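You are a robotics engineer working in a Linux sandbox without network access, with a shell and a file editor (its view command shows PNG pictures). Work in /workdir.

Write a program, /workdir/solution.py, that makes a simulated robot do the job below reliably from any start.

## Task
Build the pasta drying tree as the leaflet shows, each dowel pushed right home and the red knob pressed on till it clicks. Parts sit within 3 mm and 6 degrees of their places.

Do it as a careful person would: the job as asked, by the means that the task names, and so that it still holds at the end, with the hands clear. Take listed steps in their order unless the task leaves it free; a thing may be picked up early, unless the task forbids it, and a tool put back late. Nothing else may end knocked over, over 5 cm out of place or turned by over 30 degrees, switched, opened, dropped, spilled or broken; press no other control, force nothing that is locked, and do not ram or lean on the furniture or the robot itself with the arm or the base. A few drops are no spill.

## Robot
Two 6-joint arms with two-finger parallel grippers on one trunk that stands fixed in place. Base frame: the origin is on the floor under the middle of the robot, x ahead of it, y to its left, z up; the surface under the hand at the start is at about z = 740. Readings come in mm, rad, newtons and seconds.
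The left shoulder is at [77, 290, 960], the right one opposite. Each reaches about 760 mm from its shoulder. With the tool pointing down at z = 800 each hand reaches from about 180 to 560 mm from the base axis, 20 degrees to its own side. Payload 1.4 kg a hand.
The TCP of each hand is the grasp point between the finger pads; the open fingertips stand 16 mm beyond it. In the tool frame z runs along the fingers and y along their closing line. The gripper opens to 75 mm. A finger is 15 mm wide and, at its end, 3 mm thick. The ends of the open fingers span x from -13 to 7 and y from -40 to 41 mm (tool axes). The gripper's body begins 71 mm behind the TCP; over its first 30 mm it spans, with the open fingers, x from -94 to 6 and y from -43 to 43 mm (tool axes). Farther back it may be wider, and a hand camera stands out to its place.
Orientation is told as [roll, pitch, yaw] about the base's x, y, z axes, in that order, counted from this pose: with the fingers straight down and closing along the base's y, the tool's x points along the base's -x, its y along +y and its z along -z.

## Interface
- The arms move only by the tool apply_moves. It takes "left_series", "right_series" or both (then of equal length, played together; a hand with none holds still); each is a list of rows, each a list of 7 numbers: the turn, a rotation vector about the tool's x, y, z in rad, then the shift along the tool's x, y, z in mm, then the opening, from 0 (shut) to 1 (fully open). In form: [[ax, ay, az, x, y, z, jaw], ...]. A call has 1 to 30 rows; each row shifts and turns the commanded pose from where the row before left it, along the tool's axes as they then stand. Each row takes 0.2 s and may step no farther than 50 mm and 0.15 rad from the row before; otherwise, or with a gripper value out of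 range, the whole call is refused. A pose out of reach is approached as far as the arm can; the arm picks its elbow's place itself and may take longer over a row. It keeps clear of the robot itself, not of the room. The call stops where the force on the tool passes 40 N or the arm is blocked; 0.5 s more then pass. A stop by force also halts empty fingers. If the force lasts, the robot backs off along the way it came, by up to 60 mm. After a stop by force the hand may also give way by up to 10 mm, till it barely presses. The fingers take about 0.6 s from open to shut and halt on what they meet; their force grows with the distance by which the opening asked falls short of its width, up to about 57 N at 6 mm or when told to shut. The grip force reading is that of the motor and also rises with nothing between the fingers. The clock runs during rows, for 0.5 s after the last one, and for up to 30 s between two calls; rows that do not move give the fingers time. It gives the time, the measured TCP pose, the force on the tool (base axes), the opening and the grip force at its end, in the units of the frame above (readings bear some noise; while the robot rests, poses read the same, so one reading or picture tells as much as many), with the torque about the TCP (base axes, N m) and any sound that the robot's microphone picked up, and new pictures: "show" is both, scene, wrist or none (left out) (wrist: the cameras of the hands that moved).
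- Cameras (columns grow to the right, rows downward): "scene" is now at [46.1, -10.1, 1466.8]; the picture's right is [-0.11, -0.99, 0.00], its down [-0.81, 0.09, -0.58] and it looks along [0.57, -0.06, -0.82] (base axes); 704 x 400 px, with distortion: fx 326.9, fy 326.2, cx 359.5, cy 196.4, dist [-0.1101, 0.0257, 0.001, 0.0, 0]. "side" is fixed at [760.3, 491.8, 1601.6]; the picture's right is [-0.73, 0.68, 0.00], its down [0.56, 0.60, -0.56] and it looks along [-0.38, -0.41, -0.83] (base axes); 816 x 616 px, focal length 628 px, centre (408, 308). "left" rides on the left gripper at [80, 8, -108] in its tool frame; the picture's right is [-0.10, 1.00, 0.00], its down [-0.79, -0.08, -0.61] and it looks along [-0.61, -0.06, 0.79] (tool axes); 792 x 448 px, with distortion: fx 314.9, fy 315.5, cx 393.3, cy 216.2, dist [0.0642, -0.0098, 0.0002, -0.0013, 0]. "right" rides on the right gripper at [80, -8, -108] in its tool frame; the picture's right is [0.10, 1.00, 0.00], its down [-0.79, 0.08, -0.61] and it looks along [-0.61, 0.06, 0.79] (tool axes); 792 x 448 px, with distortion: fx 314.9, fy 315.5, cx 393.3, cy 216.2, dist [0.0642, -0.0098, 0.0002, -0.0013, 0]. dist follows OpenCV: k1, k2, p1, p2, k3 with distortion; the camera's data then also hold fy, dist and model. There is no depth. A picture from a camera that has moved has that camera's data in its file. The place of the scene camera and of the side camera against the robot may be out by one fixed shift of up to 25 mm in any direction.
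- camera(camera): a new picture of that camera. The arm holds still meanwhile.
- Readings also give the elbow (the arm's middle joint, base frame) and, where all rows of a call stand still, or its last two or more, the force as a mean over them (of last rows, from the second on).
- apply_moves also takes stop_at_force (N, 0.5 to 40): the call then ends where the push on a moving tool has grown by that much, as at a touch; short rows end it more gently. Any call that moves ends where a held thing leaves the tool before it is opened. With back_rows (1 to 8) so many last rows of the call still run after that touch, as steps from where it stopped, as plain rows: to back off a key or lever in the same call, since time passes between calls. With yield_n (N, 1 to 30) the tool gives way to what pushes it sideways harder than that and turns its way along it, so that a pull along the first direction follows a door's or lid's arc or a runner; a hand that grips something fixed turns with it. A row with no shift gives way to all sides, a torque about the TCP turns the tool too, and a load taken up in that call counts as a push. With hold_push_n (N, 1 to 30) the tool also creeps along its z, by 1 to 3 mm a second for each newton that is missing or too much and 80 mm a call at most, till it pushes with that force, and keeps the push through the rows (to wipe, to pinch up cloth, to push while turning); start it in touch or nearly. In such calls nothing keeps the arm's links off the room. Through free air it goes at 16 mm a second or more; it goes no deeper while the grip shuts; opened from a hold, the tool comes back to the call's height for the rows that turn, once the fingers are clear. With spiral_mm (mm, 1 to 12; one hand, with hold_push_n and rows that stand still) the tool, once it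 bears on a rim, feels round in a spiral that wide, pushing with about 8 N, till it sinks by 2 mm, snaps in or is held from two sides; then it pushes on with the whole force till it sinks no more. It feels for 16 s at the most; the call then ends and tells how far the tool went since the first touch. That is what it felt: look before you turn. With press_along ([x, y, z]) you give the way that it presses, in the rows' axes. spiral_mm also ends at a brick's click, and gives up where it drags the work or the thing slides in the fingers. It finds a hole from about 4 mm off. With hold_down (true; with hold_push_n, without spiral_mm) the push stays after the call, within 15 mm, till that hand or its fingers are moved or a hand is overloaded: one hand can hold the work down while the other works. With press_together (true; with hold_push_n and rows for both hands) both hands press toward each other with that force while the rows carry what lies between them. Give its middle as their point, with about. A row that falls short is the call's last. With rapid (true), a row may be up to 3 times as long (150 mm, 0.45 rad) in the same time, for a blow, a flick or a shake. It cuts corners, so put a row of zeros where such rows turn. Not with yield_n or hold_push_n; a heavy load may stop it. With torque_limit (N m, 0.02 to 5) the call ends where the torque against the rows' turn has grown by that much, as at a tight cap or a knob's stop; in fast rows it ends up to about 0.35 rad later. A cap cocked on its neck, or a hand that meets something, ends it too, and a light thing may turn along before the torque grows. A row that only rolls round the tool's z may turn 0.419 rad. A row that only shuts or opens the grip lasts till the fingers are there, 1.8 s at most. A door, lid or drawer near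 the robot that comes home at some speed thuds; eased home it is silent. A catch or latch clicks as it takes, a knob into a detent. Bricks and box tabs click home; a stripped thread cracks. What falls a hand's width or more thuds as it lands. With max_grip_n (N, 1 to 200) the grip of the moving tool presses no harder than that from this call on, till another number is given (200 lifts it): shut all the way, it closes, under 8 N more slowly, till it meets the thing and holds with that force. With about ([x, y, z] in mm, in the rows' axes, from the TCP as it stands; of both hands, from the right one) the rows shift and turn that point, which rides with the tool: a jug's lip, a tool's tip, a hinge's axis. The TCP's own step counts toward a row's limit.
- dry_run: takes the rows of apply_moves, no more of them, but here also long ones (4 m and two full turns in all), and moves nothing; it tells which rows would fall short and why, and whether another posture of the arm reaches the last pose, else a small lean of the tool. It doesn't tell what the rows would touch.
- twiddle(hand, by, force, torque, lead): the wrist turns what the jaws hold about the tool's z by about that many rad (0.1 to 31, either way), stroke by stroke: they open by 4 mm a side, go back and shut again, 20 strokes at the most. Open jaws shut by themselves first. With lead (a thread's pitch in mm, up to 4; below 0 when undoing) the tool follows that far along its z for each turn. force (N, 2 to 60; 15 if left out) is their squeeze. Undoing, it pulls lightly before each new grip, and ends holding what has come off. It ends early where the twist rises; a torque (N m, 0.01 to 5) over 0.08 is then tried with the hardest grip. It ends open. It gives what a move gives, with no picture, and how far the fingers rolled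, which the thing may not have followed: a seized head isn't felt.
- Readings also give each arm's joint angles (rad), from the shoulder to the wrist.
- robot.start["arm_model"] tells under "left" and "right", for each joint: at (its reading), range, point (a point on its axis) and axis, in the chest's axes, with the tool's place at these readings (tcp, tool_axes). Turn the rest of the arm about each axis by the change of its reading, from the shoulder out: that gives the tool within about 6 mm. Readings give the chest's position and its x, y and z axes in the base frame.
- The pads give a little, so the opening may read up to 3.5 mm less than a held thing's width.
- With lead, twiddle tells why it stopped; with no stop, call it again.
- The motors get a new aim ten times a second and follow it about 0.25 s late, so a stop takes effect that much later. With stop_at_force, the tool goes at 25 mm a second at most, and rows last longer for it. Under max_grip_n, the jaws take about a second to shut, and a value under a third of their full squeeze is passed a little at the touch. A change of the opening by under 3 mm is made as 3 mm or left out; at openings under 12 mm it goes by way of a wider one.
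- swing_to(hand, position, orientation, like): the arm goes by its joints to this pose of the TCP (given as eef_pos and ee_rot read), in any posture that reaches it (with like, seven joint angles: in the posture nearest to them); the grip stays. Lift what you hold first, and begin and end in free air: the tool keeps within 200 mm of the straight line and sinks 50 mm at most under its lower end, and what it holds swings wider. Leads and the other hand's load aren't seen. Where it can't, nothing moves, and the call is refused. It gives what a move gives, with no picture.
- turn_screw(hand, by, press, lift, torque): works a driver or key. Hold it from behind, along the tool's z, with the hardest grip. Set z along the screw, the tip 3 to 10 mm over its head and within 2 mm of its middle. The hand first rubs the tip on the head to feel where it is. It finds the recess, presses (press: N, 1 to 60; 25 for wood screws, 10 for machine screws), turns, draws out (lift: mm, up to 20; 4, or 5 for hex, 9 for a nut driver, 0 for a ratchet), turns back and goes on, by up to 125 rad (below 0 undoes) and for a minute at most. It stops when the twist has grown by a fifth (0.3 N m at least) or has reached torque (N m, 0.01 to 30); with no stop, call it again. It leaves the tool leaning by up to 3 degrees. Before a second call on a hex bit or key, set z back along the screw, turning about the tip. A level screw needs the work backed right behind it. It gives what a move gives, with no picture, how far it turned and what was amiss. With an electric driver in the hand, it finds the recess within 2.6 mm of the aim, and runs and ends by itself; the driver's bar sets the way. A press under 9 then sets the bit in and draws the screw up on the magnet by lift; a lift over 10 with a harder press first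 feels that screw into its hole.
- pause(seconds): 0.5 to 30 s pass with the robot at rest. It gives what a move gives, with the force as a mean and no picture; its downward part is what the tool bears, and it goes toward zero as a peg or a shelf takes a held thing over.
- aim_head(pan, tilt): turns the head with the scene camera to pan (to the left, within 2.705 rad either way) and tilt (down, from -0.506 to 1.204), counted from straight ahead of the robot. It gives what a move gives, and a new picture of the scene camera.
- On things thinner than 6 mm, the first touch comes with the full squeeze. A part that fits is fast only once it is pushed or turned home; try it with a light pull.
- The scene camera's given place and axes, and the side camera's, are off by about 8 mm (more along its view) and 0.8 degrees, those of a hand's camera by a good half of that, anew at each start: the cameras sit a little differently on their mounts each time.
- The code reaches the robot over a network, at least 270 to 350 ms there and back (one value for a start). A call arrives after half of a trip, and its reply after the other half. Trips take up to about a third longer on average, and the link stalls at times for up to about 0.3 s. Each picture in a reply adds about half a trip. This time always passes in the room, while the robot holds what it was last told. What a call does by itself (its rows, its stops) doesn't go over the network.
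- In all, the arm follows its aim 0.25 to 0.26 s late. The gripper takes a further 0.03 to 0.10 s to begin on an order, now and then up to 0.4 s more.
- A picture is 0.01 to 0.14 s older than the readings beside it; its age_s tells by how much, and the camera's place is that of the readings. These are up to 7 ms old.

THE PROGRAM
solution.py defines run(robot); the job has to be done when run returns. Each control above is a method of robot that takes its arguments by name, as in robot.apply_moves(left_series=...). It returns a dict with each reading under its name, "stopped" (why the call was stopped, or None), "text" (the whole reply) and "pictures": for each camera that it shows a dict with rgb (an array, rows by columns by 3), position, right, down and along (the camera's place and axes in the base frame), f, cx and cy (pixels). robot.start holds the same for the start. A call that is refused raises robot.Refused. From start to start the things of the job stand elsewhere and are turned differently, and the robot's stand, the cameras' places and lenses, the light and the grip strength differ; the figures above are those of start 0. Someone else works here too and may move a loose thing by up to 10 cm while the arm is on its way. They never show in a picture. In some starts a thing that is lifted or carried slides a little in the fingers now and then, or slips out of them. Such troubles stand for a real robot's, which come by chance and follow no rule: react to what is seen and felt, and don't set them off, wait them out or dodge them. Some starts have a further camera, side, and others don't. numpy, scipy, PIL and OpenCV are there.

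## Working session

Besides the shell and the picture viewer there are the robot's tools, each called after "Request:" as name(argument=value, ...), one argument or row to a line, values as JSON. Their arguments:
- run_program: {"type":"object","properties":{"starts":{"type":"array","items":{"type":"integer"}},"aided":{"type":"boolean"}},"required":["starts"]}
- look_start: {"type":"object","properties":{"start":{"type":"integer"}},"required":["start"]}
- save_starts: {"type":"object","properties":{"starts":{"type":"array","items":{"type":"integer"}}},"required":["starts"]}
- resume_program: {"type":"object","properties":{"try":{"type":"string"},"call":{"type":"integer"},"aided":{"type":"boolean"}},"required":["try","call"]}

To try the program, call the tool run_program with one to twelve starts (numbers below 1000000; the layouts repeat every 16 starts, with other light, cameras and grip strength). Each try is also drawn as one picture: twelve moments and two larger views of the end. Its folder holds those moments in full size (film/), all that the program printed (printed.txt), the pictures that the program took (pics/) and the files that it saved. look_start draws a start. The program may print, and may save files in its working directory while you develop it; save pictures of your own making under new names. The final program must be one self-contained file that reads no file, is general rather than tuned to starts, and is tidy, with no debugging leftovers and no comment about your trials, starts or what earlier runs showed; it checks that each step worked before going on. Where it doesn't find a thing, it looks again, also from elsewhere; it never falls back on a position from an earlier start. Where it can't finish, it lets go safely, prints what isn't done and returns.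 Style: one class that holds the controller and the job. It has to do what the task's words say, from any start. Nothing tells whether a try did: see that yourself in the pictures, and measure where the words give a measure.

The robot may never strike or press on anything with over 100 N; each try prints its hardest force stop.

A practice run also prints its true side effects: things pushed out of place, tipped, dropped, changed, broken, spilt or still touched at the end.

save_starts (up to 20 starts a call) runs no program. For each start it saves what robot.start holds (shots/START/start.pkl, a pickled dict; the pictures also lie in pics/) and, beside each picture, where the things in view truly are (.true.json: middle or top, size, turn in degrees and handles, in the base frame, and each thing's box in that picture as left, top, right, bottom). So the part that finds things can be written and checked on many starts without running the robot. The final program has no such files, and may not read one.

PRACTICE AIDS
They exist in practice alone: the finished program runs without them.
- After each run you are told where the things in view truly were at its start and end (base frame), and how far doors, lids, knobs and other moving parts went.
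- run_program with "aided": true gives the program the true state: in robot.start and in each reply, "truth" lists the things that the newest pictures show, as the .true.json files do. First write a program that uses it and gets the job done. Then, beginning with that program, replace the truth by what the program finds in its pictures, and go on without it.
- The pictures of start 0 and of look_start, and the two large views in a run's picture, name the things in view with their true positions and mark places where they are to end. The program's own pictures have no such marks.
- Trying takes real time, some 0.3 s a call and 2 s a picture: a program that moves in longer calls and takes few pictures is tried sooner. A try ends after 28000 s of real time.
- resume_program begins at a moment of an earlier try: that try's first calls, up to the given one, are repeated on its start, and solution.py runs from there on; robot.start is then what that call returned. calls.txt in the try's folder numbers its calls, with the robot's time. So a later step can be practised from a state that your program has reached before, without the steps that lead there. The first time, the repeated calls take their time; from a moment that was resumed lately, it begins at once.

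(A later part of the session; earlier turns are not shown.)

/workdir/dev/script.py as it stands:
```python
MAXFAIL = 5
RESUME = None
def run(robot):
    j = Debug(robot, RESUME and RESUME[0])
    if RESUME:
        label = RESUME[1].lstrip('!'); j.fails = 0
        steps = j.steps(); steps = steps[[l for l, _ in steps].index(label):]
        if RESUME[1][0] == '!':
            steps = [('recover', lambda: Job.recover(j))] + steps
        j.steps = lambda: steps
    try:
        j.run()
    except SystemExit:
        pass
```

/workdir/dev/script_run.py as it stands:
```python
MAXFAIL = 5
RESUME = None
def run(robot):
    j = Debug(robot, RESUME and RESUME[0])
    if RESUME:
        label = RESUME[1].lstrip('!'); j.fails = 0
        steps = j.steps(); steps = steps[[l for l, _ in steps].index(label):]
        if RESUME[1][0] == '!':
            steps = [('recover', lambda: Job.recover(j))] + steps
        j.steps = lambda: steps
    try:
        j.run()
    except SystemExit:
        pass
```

View /tmp/m.png

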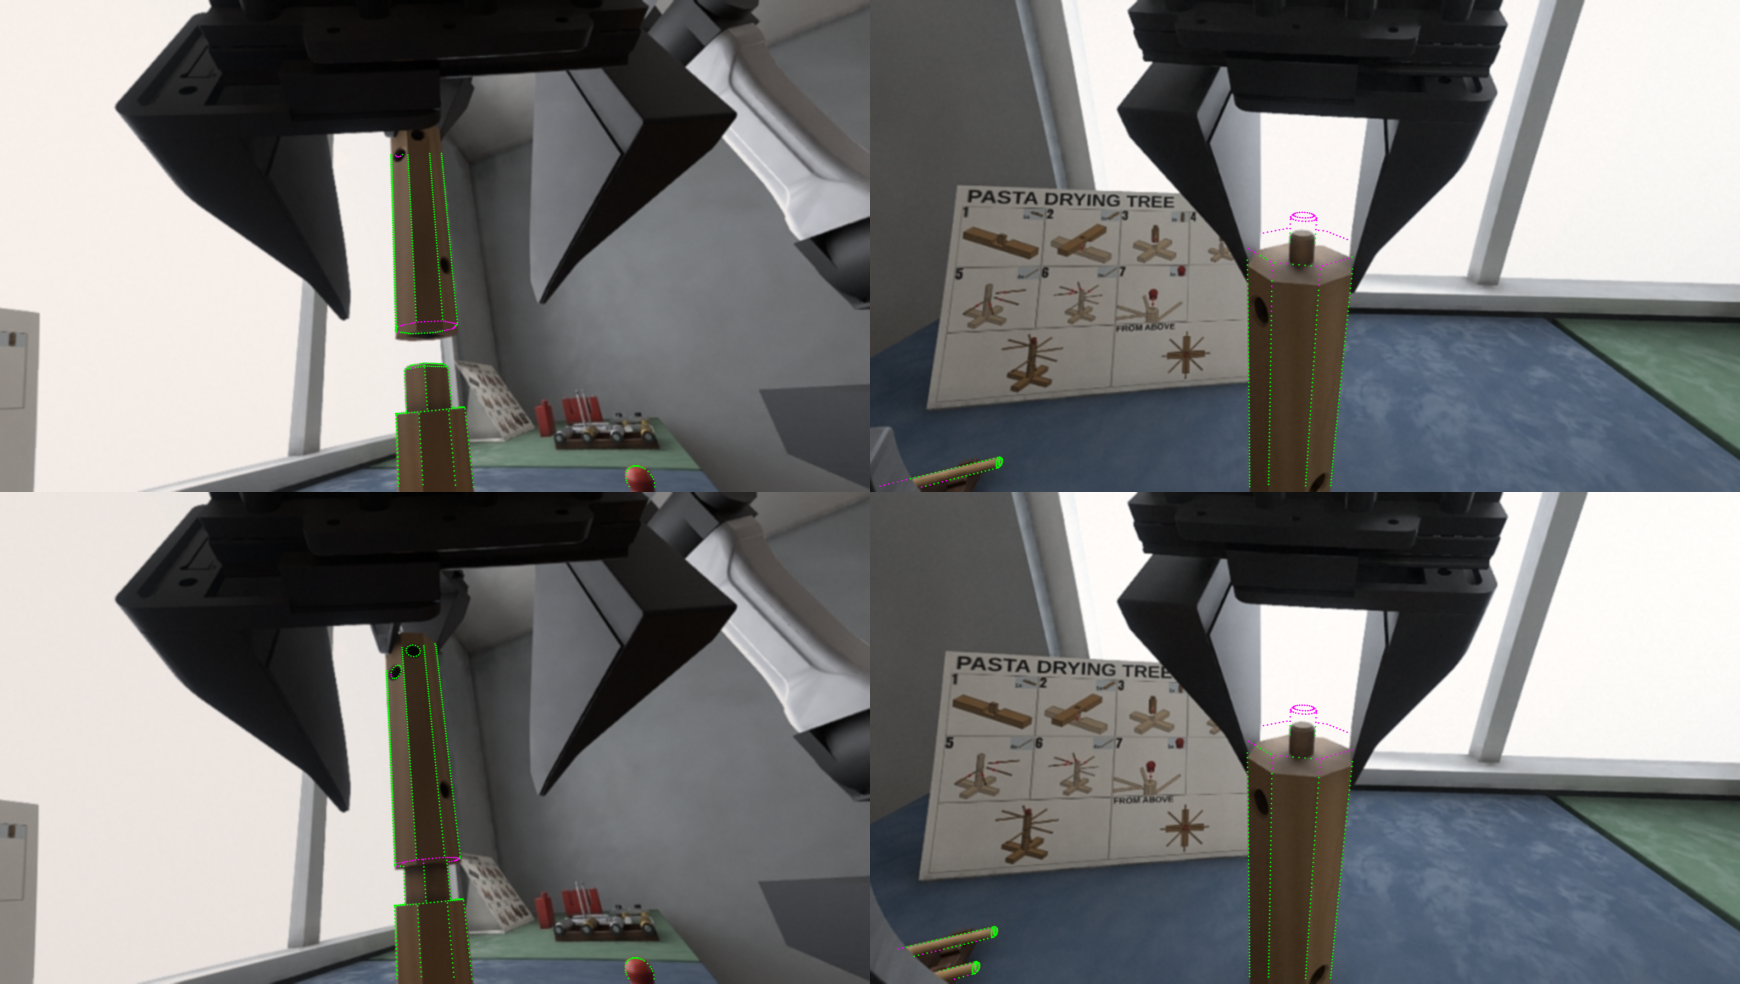

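```bash
cd /workdir/dev && ls src && wc -l src/* && cat rs.sh build.sh && cat src/10_geometry* src/20_robot* src/30_shapes*
```

```text
10_geometry.py
20_robot.py
30_shapes.py
40_pictures.py
50_filter.py
55_survey.py
60_motion.py
70_steps.py
75_carry.py
80_join.py
85_job.py
90_run.py
    98 src/10_geometry.py
   100 src/20_robot.py
   207 src/30_shapes.py
   148 src/40_pictures.py
   319 src/50_filter.py
   158 src/55_survey.py
   204 src/60_motion.py
   104 src/70_steps.py
   200 src/75_carry.py
   197 src/80_join.py
   119 src/85_job.py
     3 src/90_run.py
  1857 total
#!/bin/bash
# rs.sh RUN CALL LABEL : build for resuming; without arguments a whole run
cd /workdir/dev; cp script_run.py script.py
[ -n "$1" ] && sed -i "s|^RESUME = None|RESUME = ('$1/state_$(printf %04d $2).pkl', '$3')|" script.py
./build.sh debug
#!/bin/bash
# build.sh [debug]
cd /workdir/dev
cat src/[1-8]*.py > main.py
if [ "$1" = debug ]; then (cat main.py; grep -v '^exec(open' debug.py; cat script.py) > ../solution.py; else cat main.py src/9*.py > ../solution.py; fi
"""Builds the pasta drying tree with two soft arms.

One Kalman filter holds the places of the parts together with the errors of the arms and cameras, and is
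fed with the edges that the cameras see. Lengths are in mm, angles in rad, poses are 4 x 4 matrices.
"""

import re
from functools import partial
from types import SimpleNamespace as Box

import cv2
import numpy as np
from scipy.spatial import ConvexHull
from scipy.spatial.transform import Rotation

# ---------------------------------------------------------------------------------------------- poses

X, Y, Z = np.eye(3)
DEGREE = np.pi / 180


def length(vectors):
    return np.linalg.norm(vectors, axis=-1)


def unit(vectors):
    return vectors / np.maximum(length(vectors), 1e-12)[..., None]


def frame(at=(0, 0, 0), axes=np.eye(3)):
    """A pose, or a stack of poses, from its origin and its axes (as columns)."""
    pose = np.zeros(np.broadcast_shapes(np.shape(at)[:-1], np.shape(axes)[:-2]) + (4, 4))
    pose[..., :3, :3], pose[..., :3, 3], pose[..., 3, 3] = axes, at, 1
    return pose


def shift(x=0.0, y=0.0, z=0.0):
    return frame(np.stack(np.broadcast_arrays(x, y, z), -1))


def spin(axis, angle):
    vectors = np.multiply.outer(angle, axis)
    return frame(axes=Rotation.from_rotvec(vectors.reshape(-1, 3)).as_matrix().reshape(vectors.shape + (3,)))


def twist(six):
    return frame(six[:3], cv2.Rodrigues(np.array(six[3:], float))[0])


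def twist_of(pose):
    return np.r_[pose[:3, 3], Rotation.from_matrix(pose[:3, :3]).as_rotvec()]


def inverse(pose):
    back = np.swapaxes(pose[..., :3, :3], -1, -2)
    return frame(-(back @ pose[..., :3, 3:])[..., 0], back)


def carry(pose, points):
    moved = np.atleast_2d(points) @ np.swapaxes(pose[..., :3, :3], -1, -2) + pose[..., None, :3, 3]
    return moved[..., 0, :] if np.ndim(points) == 1 else moved


def adjoint(pose):
    """Turns a small motion along a pose's own axes into one along its parent's."""
    axes = pose[:3, :3]
    return np.block([[axes, np.cross(pose[:3, 3], axes.T).T], [np.zeros((3, 3)), axes]])


def glide(start, end, shares):
    """Poses on the straight way between two poses."""
    step = twist_of(inverse(start) @ end)
    return np.array([start @ twist(step * share) for share in shares])


def heading(vector):
    return np.arctan2(vector[..., 1], vector[..., 0])


def wrapped(angle, period=2 * np.pi):
    return (angle + period / 2) % period - period / 2


def mesh(*ranges):
    """All combinations of the given values, one flat array for each."""
    return [values.ravel() for values in np.meshgrid(*ranges, indexing='ij')]


def spread(shifts, degrees):
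    """The covariance of a pose from its standard deviations."""
    return np.diag(np.r_[np.broadcast_to(shifts, 3), np.broadcast_to(degrees, 3) * DEGREE] ** 2)


def hand_down(pitch=0.0, yaw=0.0):
    """The hand's attitude with the fingers down, then tipped forward by pitch and turned by yaw."""
    return spin(Z, yaw) @ spin(Y, np.pi - np.asarray(pitch))


# ---------------------------------------------------------------------------------------------- the robot

HANDS = ('left', 'right')
OTHER = {'left': 'right', 'right': 'left'}
SHOULDER = {'left': np.array([60.0, 300.0, 960.0]), 'right': np.array([60.0, -300.0, 960.0])}
HIP, UPPER_ARM, FOREARM, CRANK, WRIST = 20.0, 264.0, 252.3, 0.2402, 74.0
WRIST_TO_TCP = np.array([44.0, 0.0, 166.3])
JOINT_LOW = np.array([-2.3, -1.45, 0.5, -1.5, -1.3, -2.0])
JOINT_HIGH = np.array([2.3, 2.0, 2.9, 1.5, 1.3, 2.0])
JOINT_STIFFNESS = np.array([80.0, 80.0, 80.0, 10.0, 10.0, 10.0]) * 1000   # N mm per rad
JOINT_FRICTION = np.array([2.5, 3.5, 3.5, 3.0, 3.0, 3.0]) / 1000          # rad by which a joint trails its aim
JOINT_LEVER = np.array([450.0, 450.0, 350.0, 250.0, 200.0, 150.0])        # mm of travel per rad, roughly
FULL_GAP = 75.0
ARM_GUARD = 26.0                                                          # the robot keeps its arms this far apart
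PARK = {'left': shift(200, 480, 1000) @ hand_down(0.2, 0.9), 'right': shift(200, -480, 1000) @ hand_down(0.2, -0.9)}
ROBOT_PLATE = (shift(-38, 0, 845), np.array([200.0, 430.0, 35.0]))
ARM_FOOT = np.array([62.0, 62.0, 60.0])
ROBOT_MAST = (shift(-20, 0, 1200), np.array([70.0, 70.0, 340.0]))

# The left finger in the tool frame, with y counted from the pad: cross sections, and the edges that its camera sees.
FINGER_SECTIONS = ([(6.3, -0.9, 17), (6.3, 2.3, 17), (-3, -0.6, 17), (-3, 2.3, 17)],
                   [(6.3, 0.9, -13), (6.3, 7.5, -13), (-30, 0.8, -13), (-30, 7.5, -13)],
                   [(6.4, 3.7, -62), (6.4, 24, -52), (6.4, 24, -62), (-75, 3.7, -62), (-75, 24, -62)])
FINGER_EDGES = (((6.3, -0.69, 13.8), (6.38, 2.81, -45.3)), ((-6.2, -0.37, 12.6), (-36.8, 1.23, -20.9)),
                ((6.1, 2.86, 13.1), (6.19, 7.0, -10.1)), ((6.22, 8.32, -14.9), (6.53, 22.8, -50.0)))
# Balls (x, y, z, radius) that fill one finger, and the rest of the hand with its camera.
FINGER_BALLS = np.array([(2, 1, 12.5, 4.5), (-1, 2, 3, 8), (-3, 4, -12, 10), (-20, 4, -13, 9), (-7, 8, -33, 14),
                         (-35, 8, -35, 14), (-10, 12, -52, 16), (-40, 12, -54, 16)], float)
HAND_BALLS = np.array([(x, y, -86, 27) for x in (-70, -44, -18) for y in (-32, 0, 32)]
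                      + [(-44, 0, -128, 38), (-44, 0, -166, 42), (82, 0, -115, 25), (35, 0, -118, 22)], float)
# Balls that fill the upper arm, the forearm and the wrist with its motor, each in the frame of its link.
LINK_BALLS = (np.array([(0, 0, 106, 45), (0, 0, 185, 45)], float),
              np.array([(0, 0, 0, 55), (0, 0, 63, 48), (0, 0, 126, 42), (0, 0, 189, 40)], float),
              np.array([(0, 0, 0, 45), (-62, 0, 48, 36), (-62, 0, 74, 38)], float))


def arm_at(hand, joints):
    """The tool's pose, and a point on and the direction of each joint's axis, for one or many postures."""
    swing, shoulder, elbow, nod, wag, roll = np.moveaxis(joints, -1, 0)
    links = [frame(SHOULDER[hand]) @ spin(Z, swing)]
    links.append(links[-1] @ shift(x=HIP) @ spin(Y, shoulder))
    links.append(links[-1] @ shift(z=UPPER_ARM) @ spin(Y, elbow - CRANK))
    links.append(links[-1] @ shift(z=FOREARM) @ spin(Y, nod + CRANK))
    links.append(links[-1] @ shift(z=WRIST) @ spin(X, wag))
    links.append(links[-1] @ spin(Z, roll))
    return Box(tool=links[-1] @ frame(WRIST_TO_TCP), links=links, points=np.stack([link[..., :3, 3] for link in links], -2),
               axes=np.stack([link[..., :3, k] for link, k in zip(links, (2, 1, 1, 1, 0, 2))], -2))


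def joints_at(hand, tool):
    """The elbow-up posture for one or many tool poses; a pose beyond reach gives a stretched elbow."""
    wrist = carry(tool, -WRIST_TO_TCP) - SHOULDER[hand]
    swing = heading(wrist)
    axes = spin(Z, -swing) @ tool
    pitch = np.arctan2(axes[..., 0, 2], axes[..., 2, 2]) % (2 * np.pi)
    out = length(wrist[..., :2]) - HIP - WRIST * np.sin(pitch)
    up = wrist[..., 2] - WRIST * np.cos(pitch)
    bend = np.arccos(np.clip((out ** 2 + up ** 2 - UPPER_ARM ** 2 - FOREARM ** 2) / (2 * UPPER_ARM * FOREARM), -1, 1))
    shoulder = np.arctan2(out, up) - np.arctan2(FOREARM * np.sin(bend), UPPER_ARM + FOREARM * np.cos(bend))
    return np.stack([swing, shoulder, bend + CRANK, pitch - shoulder - bend - CRANK,
                     -np.arcsin(np.clip(axes[..., 1, 2], -1, 1)), np.arctan2(axes[..., 1, 0], axes[..., 1, 1])], -1)


def leeway(joints):
    """The least distance of any joint from its limit; below 0 the posture is out of reach."""
    return np.minimum(joints - JOINT_LOW, JOINT_HIGH - joints).min(-1)


def strain(joints):
    """A cost that prefers postures with a straight wrist and room to spare."""
    return 0.6 * joints[..., 4] ** 2 + 0.25 * joints[..., 5] ** 2 + 12 * np.clip(0.2 - leeway(joints), 0, None)


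def place_balls(pose, balls):
    centres = carry(pose, balls[:, :3])
    return np.concatenate([centres, np.broadcast_to(balls[:, 3:], centres.shape[:-1] + (1,))], -1)


def finger_balls(gap):
    return np.vstack([(FINGER_BALLS + (0, gap / 2, 0, 0)) * (1, side, 1, 1) for side in (-1, 1)])


def hand_balls(tool, gap):
    return place_balls(tool, np.vstack([finger_balls(gap), HAND_BALLS]))


def link_balls(arm):
    return np.concatenate([place_balls(link, balls) for link, balls in zip(arm.links[1:], LINK_BALLS)], -2)


def gap_to_box(balls, pose, half):
    beyond = np.abs((balls[..., :3] - pose[:3, 3]) @ pose[:3, :3]) - half
    return (length(np.maximum(beyond, 0)) + np.minimum(beyond.max(-1), 0) - balls[..., 3]).min(-1)


def gap_to_balls(balls, others):
    square = (balls[..., :3] ** 2).sum(-1)[..., None] + (others[:, :3] ** 2).sum(-1) - 2 * balls[..., :3] @ others[:, :3].T
    return (np.sqrt(np.maximum(square, 0)) - balls[..., 3:] - others[:, 3]).min((-1, -2))


# ---------------------------------------------------------------------------------------------- the parts

def slab(x0, x1, y0, y1, z0, z1):
    return np.column_stack(mesh((x0, x1), (y0, y1), (z0, z1))).astype(float)


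def tenon(z0, z1):
    return np.vstack([slab(-12, 12, -8, 8, z0, z1 - 2), slab(-10, 10, -6, 6, z1, z1)])


def lathe(profile, sides):
    angles = (np.arange(sides) + 0.5) * 2 * np.pi / sides
    return np.vstack([np.c_[r * np.cos(angles), r * np.sin(angles), np.full(sides, z)] for r, z in profile])


def octagon(height):
    radius = 20 / np.cos(np.pi / 8)
    return lathe([(radius, 0), (radius, height)], 8)


def planes_of(corners):
    return np.unique(np.round(ConvexHull(corners).equations, 5), axis=0)


def within(solids, points, margin=0.0):
    inside = [(points @ planes[:, :3].T + planes[:, 3]).max(1) < margin for planes in solids]
    return np.any([np.zeros(len(points), bool)] + inside, 0)


def edge_rows(corners, step):
    """Samples along the edges of a convex piece: point, tangent, and the normals of the two faces."""
    corners = np.unique(np.round(corners, 6), axis=0)
    hull, rows = ConvexHull(corners), []
    for face, neighbours in enumerate(hull.neighbors):
        for corner, other in enumerate(neighbours):
            first, second = hull.equations[[face, other], :3]
            if other > face and first @ second < 0.9999:
                a, b = corners[np.delete(hull.simplices[face], corner)]
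                count = max(1, round(length(b - a) / step))
                rows += [(a + (b - a) * (k + 0.5) / count, unit(b - a), first, second) for k in range(count)]
    return np.array(rows)


def mark_rows(points, tangents, normal):
    """Samples of a line that is drawn on a face."""
    return np.stack(np.broadcast_arrays(points, unit(tangents), normal, normal), 1)


def shape(pieces, step=3.0, marks=()):
    """A body of convex pieces: its solids, and samples of all edges but the seams between the pieces."""
    solids, kept = [planes_of(piece) for piece in pieces], list(marks)
    for k, piece in enumerate(pieces):
        rows, others = edge_rows(piece, step), solids[:k] + solids[k + 1:]
        keep = ~within(others, rows[:, 0] + 0.02 * (rows[:, 2] + rows[:, 3]))
        for near, far in ((2, 3), (3, 2)):
            normal = rows[:, near].copy()
            onward = rows[:, 0] + 0.05 * unit(rows[:, far] - normal * np.sum(normal * rows[:, far], 1, keepdims=True))
            below, above = within(others, onward - 0.02 * normal), within(others, onward + 0.02 * normal)
            keep &= above | ~below
            rows[below & above, far] = normal[below & above]
        kept.append(rows[keep])
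    points, tangents, first, second = np.swapaxes(np.concatenate(kept), 0, 1)
    bend = np.sum(first * second, 1)
    return Box(solids=solids, points=points, tangents=tangents, first=first, second=second,
               smooth=(bend > 0.8) & (bend < 0.9999), sunk=1.7 * within(solids, points + 0.1 * unit(first + second)))


def kind(label, pieces, bulk, step=3.0, marks=(), pits=(), twins=frame()[None], tracked=True, lean=0.0):
    """A kind of thing.

    bulk: boxes round it, the main one first. pits: the mouths of its dark holes. twins: turns that leave it as it is.
    """
    boxes = [(frame((corners.max(0) + corners.min(0)) / 2), np.ptp(corners, axis=0) / 2) for corners in bulk]
    balls = []
    for pose, half in boxes:
        radius = half.min()
        places = mesh(*[np.linspace(radius - h, h - radius, int(np.ceil(min(h / radius, 12)))) for h in half])
        balls += [(*centre, radius) for centre in np.column_stack(places) + pose[:3, 3]]
    boxes = [(spin(Y, lean) @ pose, half) for pose, half in boxes]
    pieces = [carry(spin(Y, lean), piece) for piece in pieces]
    return Box(label=label, fine=shape(pieces, step, marks), rough=shape(bulk[:1], max(step, boxes[0][1].max() / 7)),
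               boxes=boxes, balls=np.array(balls), middle=boxes[0][0][:3, 3], pits=pits, twins=twins, tracked=tracked,
               pitch=np.clip(np.median(boxes[0][1]) / 3, 4, 12))


def rim_of(mouth):
    """The dark rim of a countersunk hole."""
    angles = np.arange(16) * np.pi / 8
    ring = np.c_[np.cos(angles), np.sin(angles), 0 * angles] @ mouth[:3, :3].T
    return mark_rows(carry(mouth, -Z) + 5.3 * ring, np.cross(mouth[:3, 2], ring), mouth[:3, 2])


def gripper_solids(gap):
    pieces = [slab(62, 102, -20, 20, -140, -90), slab(-80, -8, -36, 36, -210, -120), slab(-94, 6.4, -50, 50, -120, -61)]
    for side in (-1, 1):
        pieces += [(np.array(a + b) + (0, gap / 2, 0)) * (1, side, 1) for a, b in zip(FINGER_SECTIONS, FINGER_SECTIONS[1:])]
    return [planes_of(piece) for piece in pieces]


def finger_marks(gap):
    rows = []
    for side in (-1, 1):
        for ends in FINGER_EDGES:
            a, b = (np.array(ends) + (0, gap / 2, 0)) * (1, side, 1)
            rows.append(mark_rows(np.linspace(a, b, 16), b - a, X))
    return shape([], marks=rows)


# Each part has its origin at the middle of the end that goes on first, and is pushed home against its z.
TABLE = 740.0
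BAR_HEIGHT, PLAIN_HEIGHT, DRILLED_HEIGHT, KNOB_CENTRE = 30.0, 95.0, 165.0, 21.5
DOWEL_LENGTH, HOLE_DEPTH, RACK_HEIGHT = 190.0, 30.0, 21.0
FLIP = spin(Z, np.pi)
SPINS = spin(Z, np.arange(0, 360, 15) * DEGREE)
LAID = spin(Y, np.pi / 2) @ spin(Z, np.pi)   # takes z to x, and x up
MOUTHS = np.array([spin(Z, (k - 2) * np.pi / 4) @ shift(20, 0, 45 + 15 * k) @ LAID for k in range(8)])
DOWEL_SEATS = MOUTHS @ shift(z=-HOLE_DEPTH)
KNOB_PROFILE = [(15.5 * np.cos(a), KNOB_CENTRE + 15.5 * np.sin(a)) for a in np.arange(-45, 90, 15) * DEGREE]

FOOT = kind('foot bar', [slab(-140, -25.3, -25, 25, 0, 30), slab(25.3, 140, -25, 25, 0, 30),
                         slab(-25.3, 25.3, -25, 25, 0, 15), tenon(15, 56)],
            [slab(-140, 140, -25, 25, 0, 30), slab(-12, 12, -8, 8, 30, 56)])
CROSS = kind('cross bar', [carry(turn, piece) for turn in (frame(), FLIP) for piece in (
                 slab(-25, 25, 25.4, 140, 0, 30),
                 np.vstack([slab(-25, 25, 8.25, 25.4, 15, 29), slab(-25, 25, 9.25, 25.4, 30, 30)]),
                 np.vstack([slab(12.3, 25, -9.25, 9.25, 15, 29), slab(13.3, 25, -9.25, 9.25, 30, 30)]))],
             [slab(-25, 25, -140, 140, 0, 30)], pits=[shift(z=30)])
PLAIN = kind('plain post', [octagon(PLAIN_HEIGHT), tenon(PLAIN_HEIGHT, 121)],
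             [slab(-19, 19, -19, 19, 0, 102), slab(-12, 12, -8, 8, 102, 121)], 2.0)
DRILLED = kind('drilled post', [octagon(DRILLED_HEIGHT), lathe([(5, DRILLED_HEIGHT), (5, 176), (4, 177)], 24)],
               [slab(-19, 19, -19, 19, 0, DRILLED_HEIGHT), slab(-5, 5, -5, 5, DRILLED_HEIGHT, 177)], 2.0,
               [rim_of(mouth) for mouth in MOUTHS], MOUTHS)
DOWEL = kind('dowel', [lathe([(3.5, 0), (5, 1.5), (5, DOWEL_LENGTH - 1.5), (3.5, DOWEL_LENGTH)], 24)],
             [slab(-4.5, 4.5, -4.5, 4.5, 0, DOWEL_LENGTH)],
             twins=np.vstack([SPINS, shift(z=DOWEL_LENGTH) @ spin(X, np.pi) @ SPINS]))
KNOB = kind('knob', [lathe(KNOB_PROFILE, 32), lathe([(12.5, 0), (12.5, 11)], 32)], [slab(-13, 13, -13, 13, 4, 35)], twins=SPINS)
RACK = kind('dowel rest', [slab(-72, 72, -154, 154, 0, 6)], [slab(-72, 72, -154, 154, 0, 7), slab(-75, -57, -154, 154, 7, 25),
                                                           slab(57, 75, -154, 154, 7, 25)], 20.0, tracked=False)
LEAFLET = kind('leaflet', [slab(0, 4, -220, 220, 0, 310)], [slab(0, 40, -230, 230, 0, 315)], 20.0,
               tracked=False, lean=28 * DEGREE)
LINK_SOLIDS = [[planes_of(box)] for box in 2 * [slab(-50, 50, -50, 50, -40, 300)] + [slab(-92, 40, -38, 38, -40, 108)]]
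BARS, POSTS = ('foot', 'cross'), ('plain', 'drilled')
DOWELS = [f'dowel {k + 1}' for k in range(8)]
KINDS = {'foot': FOOT, 'cross': CROSS, 'drilled': DRILLED, 'plain': PLAIN, 'knob': KNOB,
         **dict.fromkeys(DOWELS, DOWEL), 'rack': RACK, 'leaflet': LEAFLET}
# The ways in which a part may rest on the table, each with the turns (degrees) at which it is looked for.
STANCES = {'foot': [(frame(), np.arange(0, 180, 4))], 'cross': [(frame(), np.arange(0, 180, 4))],
           'drilled': [(frame(), np.arange(0, 90, 30))], 'plain': [(frame(), np.arange(0, 90, 30))],
           'knob': [(frame(), np.arange(0, 90, 30))], **dict.fromkeys(DOWELS, [(shift(z=5) @ LAID, np.arange(0, 180, 3))])}
ON_RACK = [(shift(z=RACK_HEIGHT) @ LAID, np.arange(0, 180, 3))]
STAND_OFF, LIFT = 55.0, 40.0


def grips(points, pitches, yaws, widths, costs, base=frame(), weak=False):
    """Poses of the hand on a part: the pads at each point, the hand tipped and turned by so many degrees."""
    poses = base @ frame(points) @ hand_down(pitches * DEGREE, yaws * DEGREE) @ shift(z=-5)
    return Box(poses=poses, widths=widths + 0 * costs, weak=weak + 0 * costs, costs=costs + 3.0 * weak,
               opening=min(FULL_GAP, np.max(widths) + 24))


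def foot_grips():
    pitches, yaws = mesh(np.arange(-26, 56, 8), np.arange(0, 360, 90))
    return grips((0, 0, 46), pitches, yaws, np.where(yaws % 180, 24, 16), (pitches / 45) ** 2 + 0.2 * (yaws % 180 > 0))


def cross_grips():
    places, pitches, yaws = mesh((-115, -85, -60, -46, 46, 60, 85, 115), np.arange(-30, 51, 10), (90, 270))
    return grips(np.c_[0 * places, places, 0 * places + 18], pitches, yaws, 50, (places / 55) ** 2 + (pitches / 45) ** 2)


def post_grips(height):
    depths, pitches, yaws = mesh((16, 32, 48), np.arange(-32, 66, 8), np.arange(0, 360, 45))
    return grips(np.outer(height - depths, Z), pitches, yaws, 40, ((pitches - 15) / 40) ** 2 + np.abs(depths - 32) / 60)


def knob_grips():
    pitches = np.arange(-40, 61, 5)
    return grips((0, 0, KNOB_CENTRE), pitches, 0, 31, ((pitches - 20) / 40) ** 2)


def dowel_grips():
    places, heights, pitches = mesh((115, 125, 135, 175), (2, 9), np.arange(10, 51, 5))
    costs = ((pitches - 50) / 40) ** 2 + ((places - 135) / 40) ** 2 + 1.0 * (heights > 2)
    return grips(np.c_[places, 0 * places, heights], pitches, 180, 10, costs, inverse(LAID), (heights > 2) | (pitches < 20))


def steadying_grips(holes):
    """Grips on the drilled post level with one of these holes, from behind it and to one side."""
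    holes, rises, pitches = mesh(holes, (0, 8), np.arange(36, 69, 8))
    costs = ((pitches - 68) / 30) ** 2 + 0.3 * (rises == 0)
    return grips(np.outer(MOUTHS[holes, 2, 3] + rises, Z), pitches, heading(MOUTHS[holes, :3, 2]) / DEGREE - 45, 40, costs)


GRIPS = {'foot': foot_grips(), 'cross': cross_grips(), 'plain': post_grips(PLAIN_HEIGHT), 'drilled': post_grips(DRILLED_HEIGHT),
         'knob': knob_grips(), **dict.fromkeys(DOWELS, dowel_grips())}

# How the parts join: on what, in which of these seats, how deep, how close and how much too high to aim,
# the least force of the last push, and how much they wobble afterwards.
HALF_TURNS = np.array([frame(), FLIP])
JOINS = {'cross': Box(base='foot', seats=HALF_TURNS, depth=41.0, play=1.2, high=0.0, firm=8.0, wobble=0.3),
         'plain': Box(base='foot', seats=shift(z=BAR_HEIGHT) @ HALF_TURNS, depth=26.0, play=1.1, high=0.0, firm=8.0, wobble=1.0),
         'drilled': Box(base='plain', seats=shift(z=PLAIN_HEIGHT) @ HALF_TURNS, depth=26.0, play=1.1, high=0.0, firm=8.0, wobble=1.0),
         'knob': Box(base='drilled', seats=shift(z=DRILLED_HEIGHT) @ SPINS, depth=12.0, play=0.8, high=0.0, firm=8.0, wobble=0.3)}
DOWEL_JOINS = [Box(base='drilled', seats=seat @ SPINS, depth=HOLE_DEPTH, play=0.9, high=0.6, firm=19.0, wobble=0.4)
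               for seat in DOWEL_SEATS]
```

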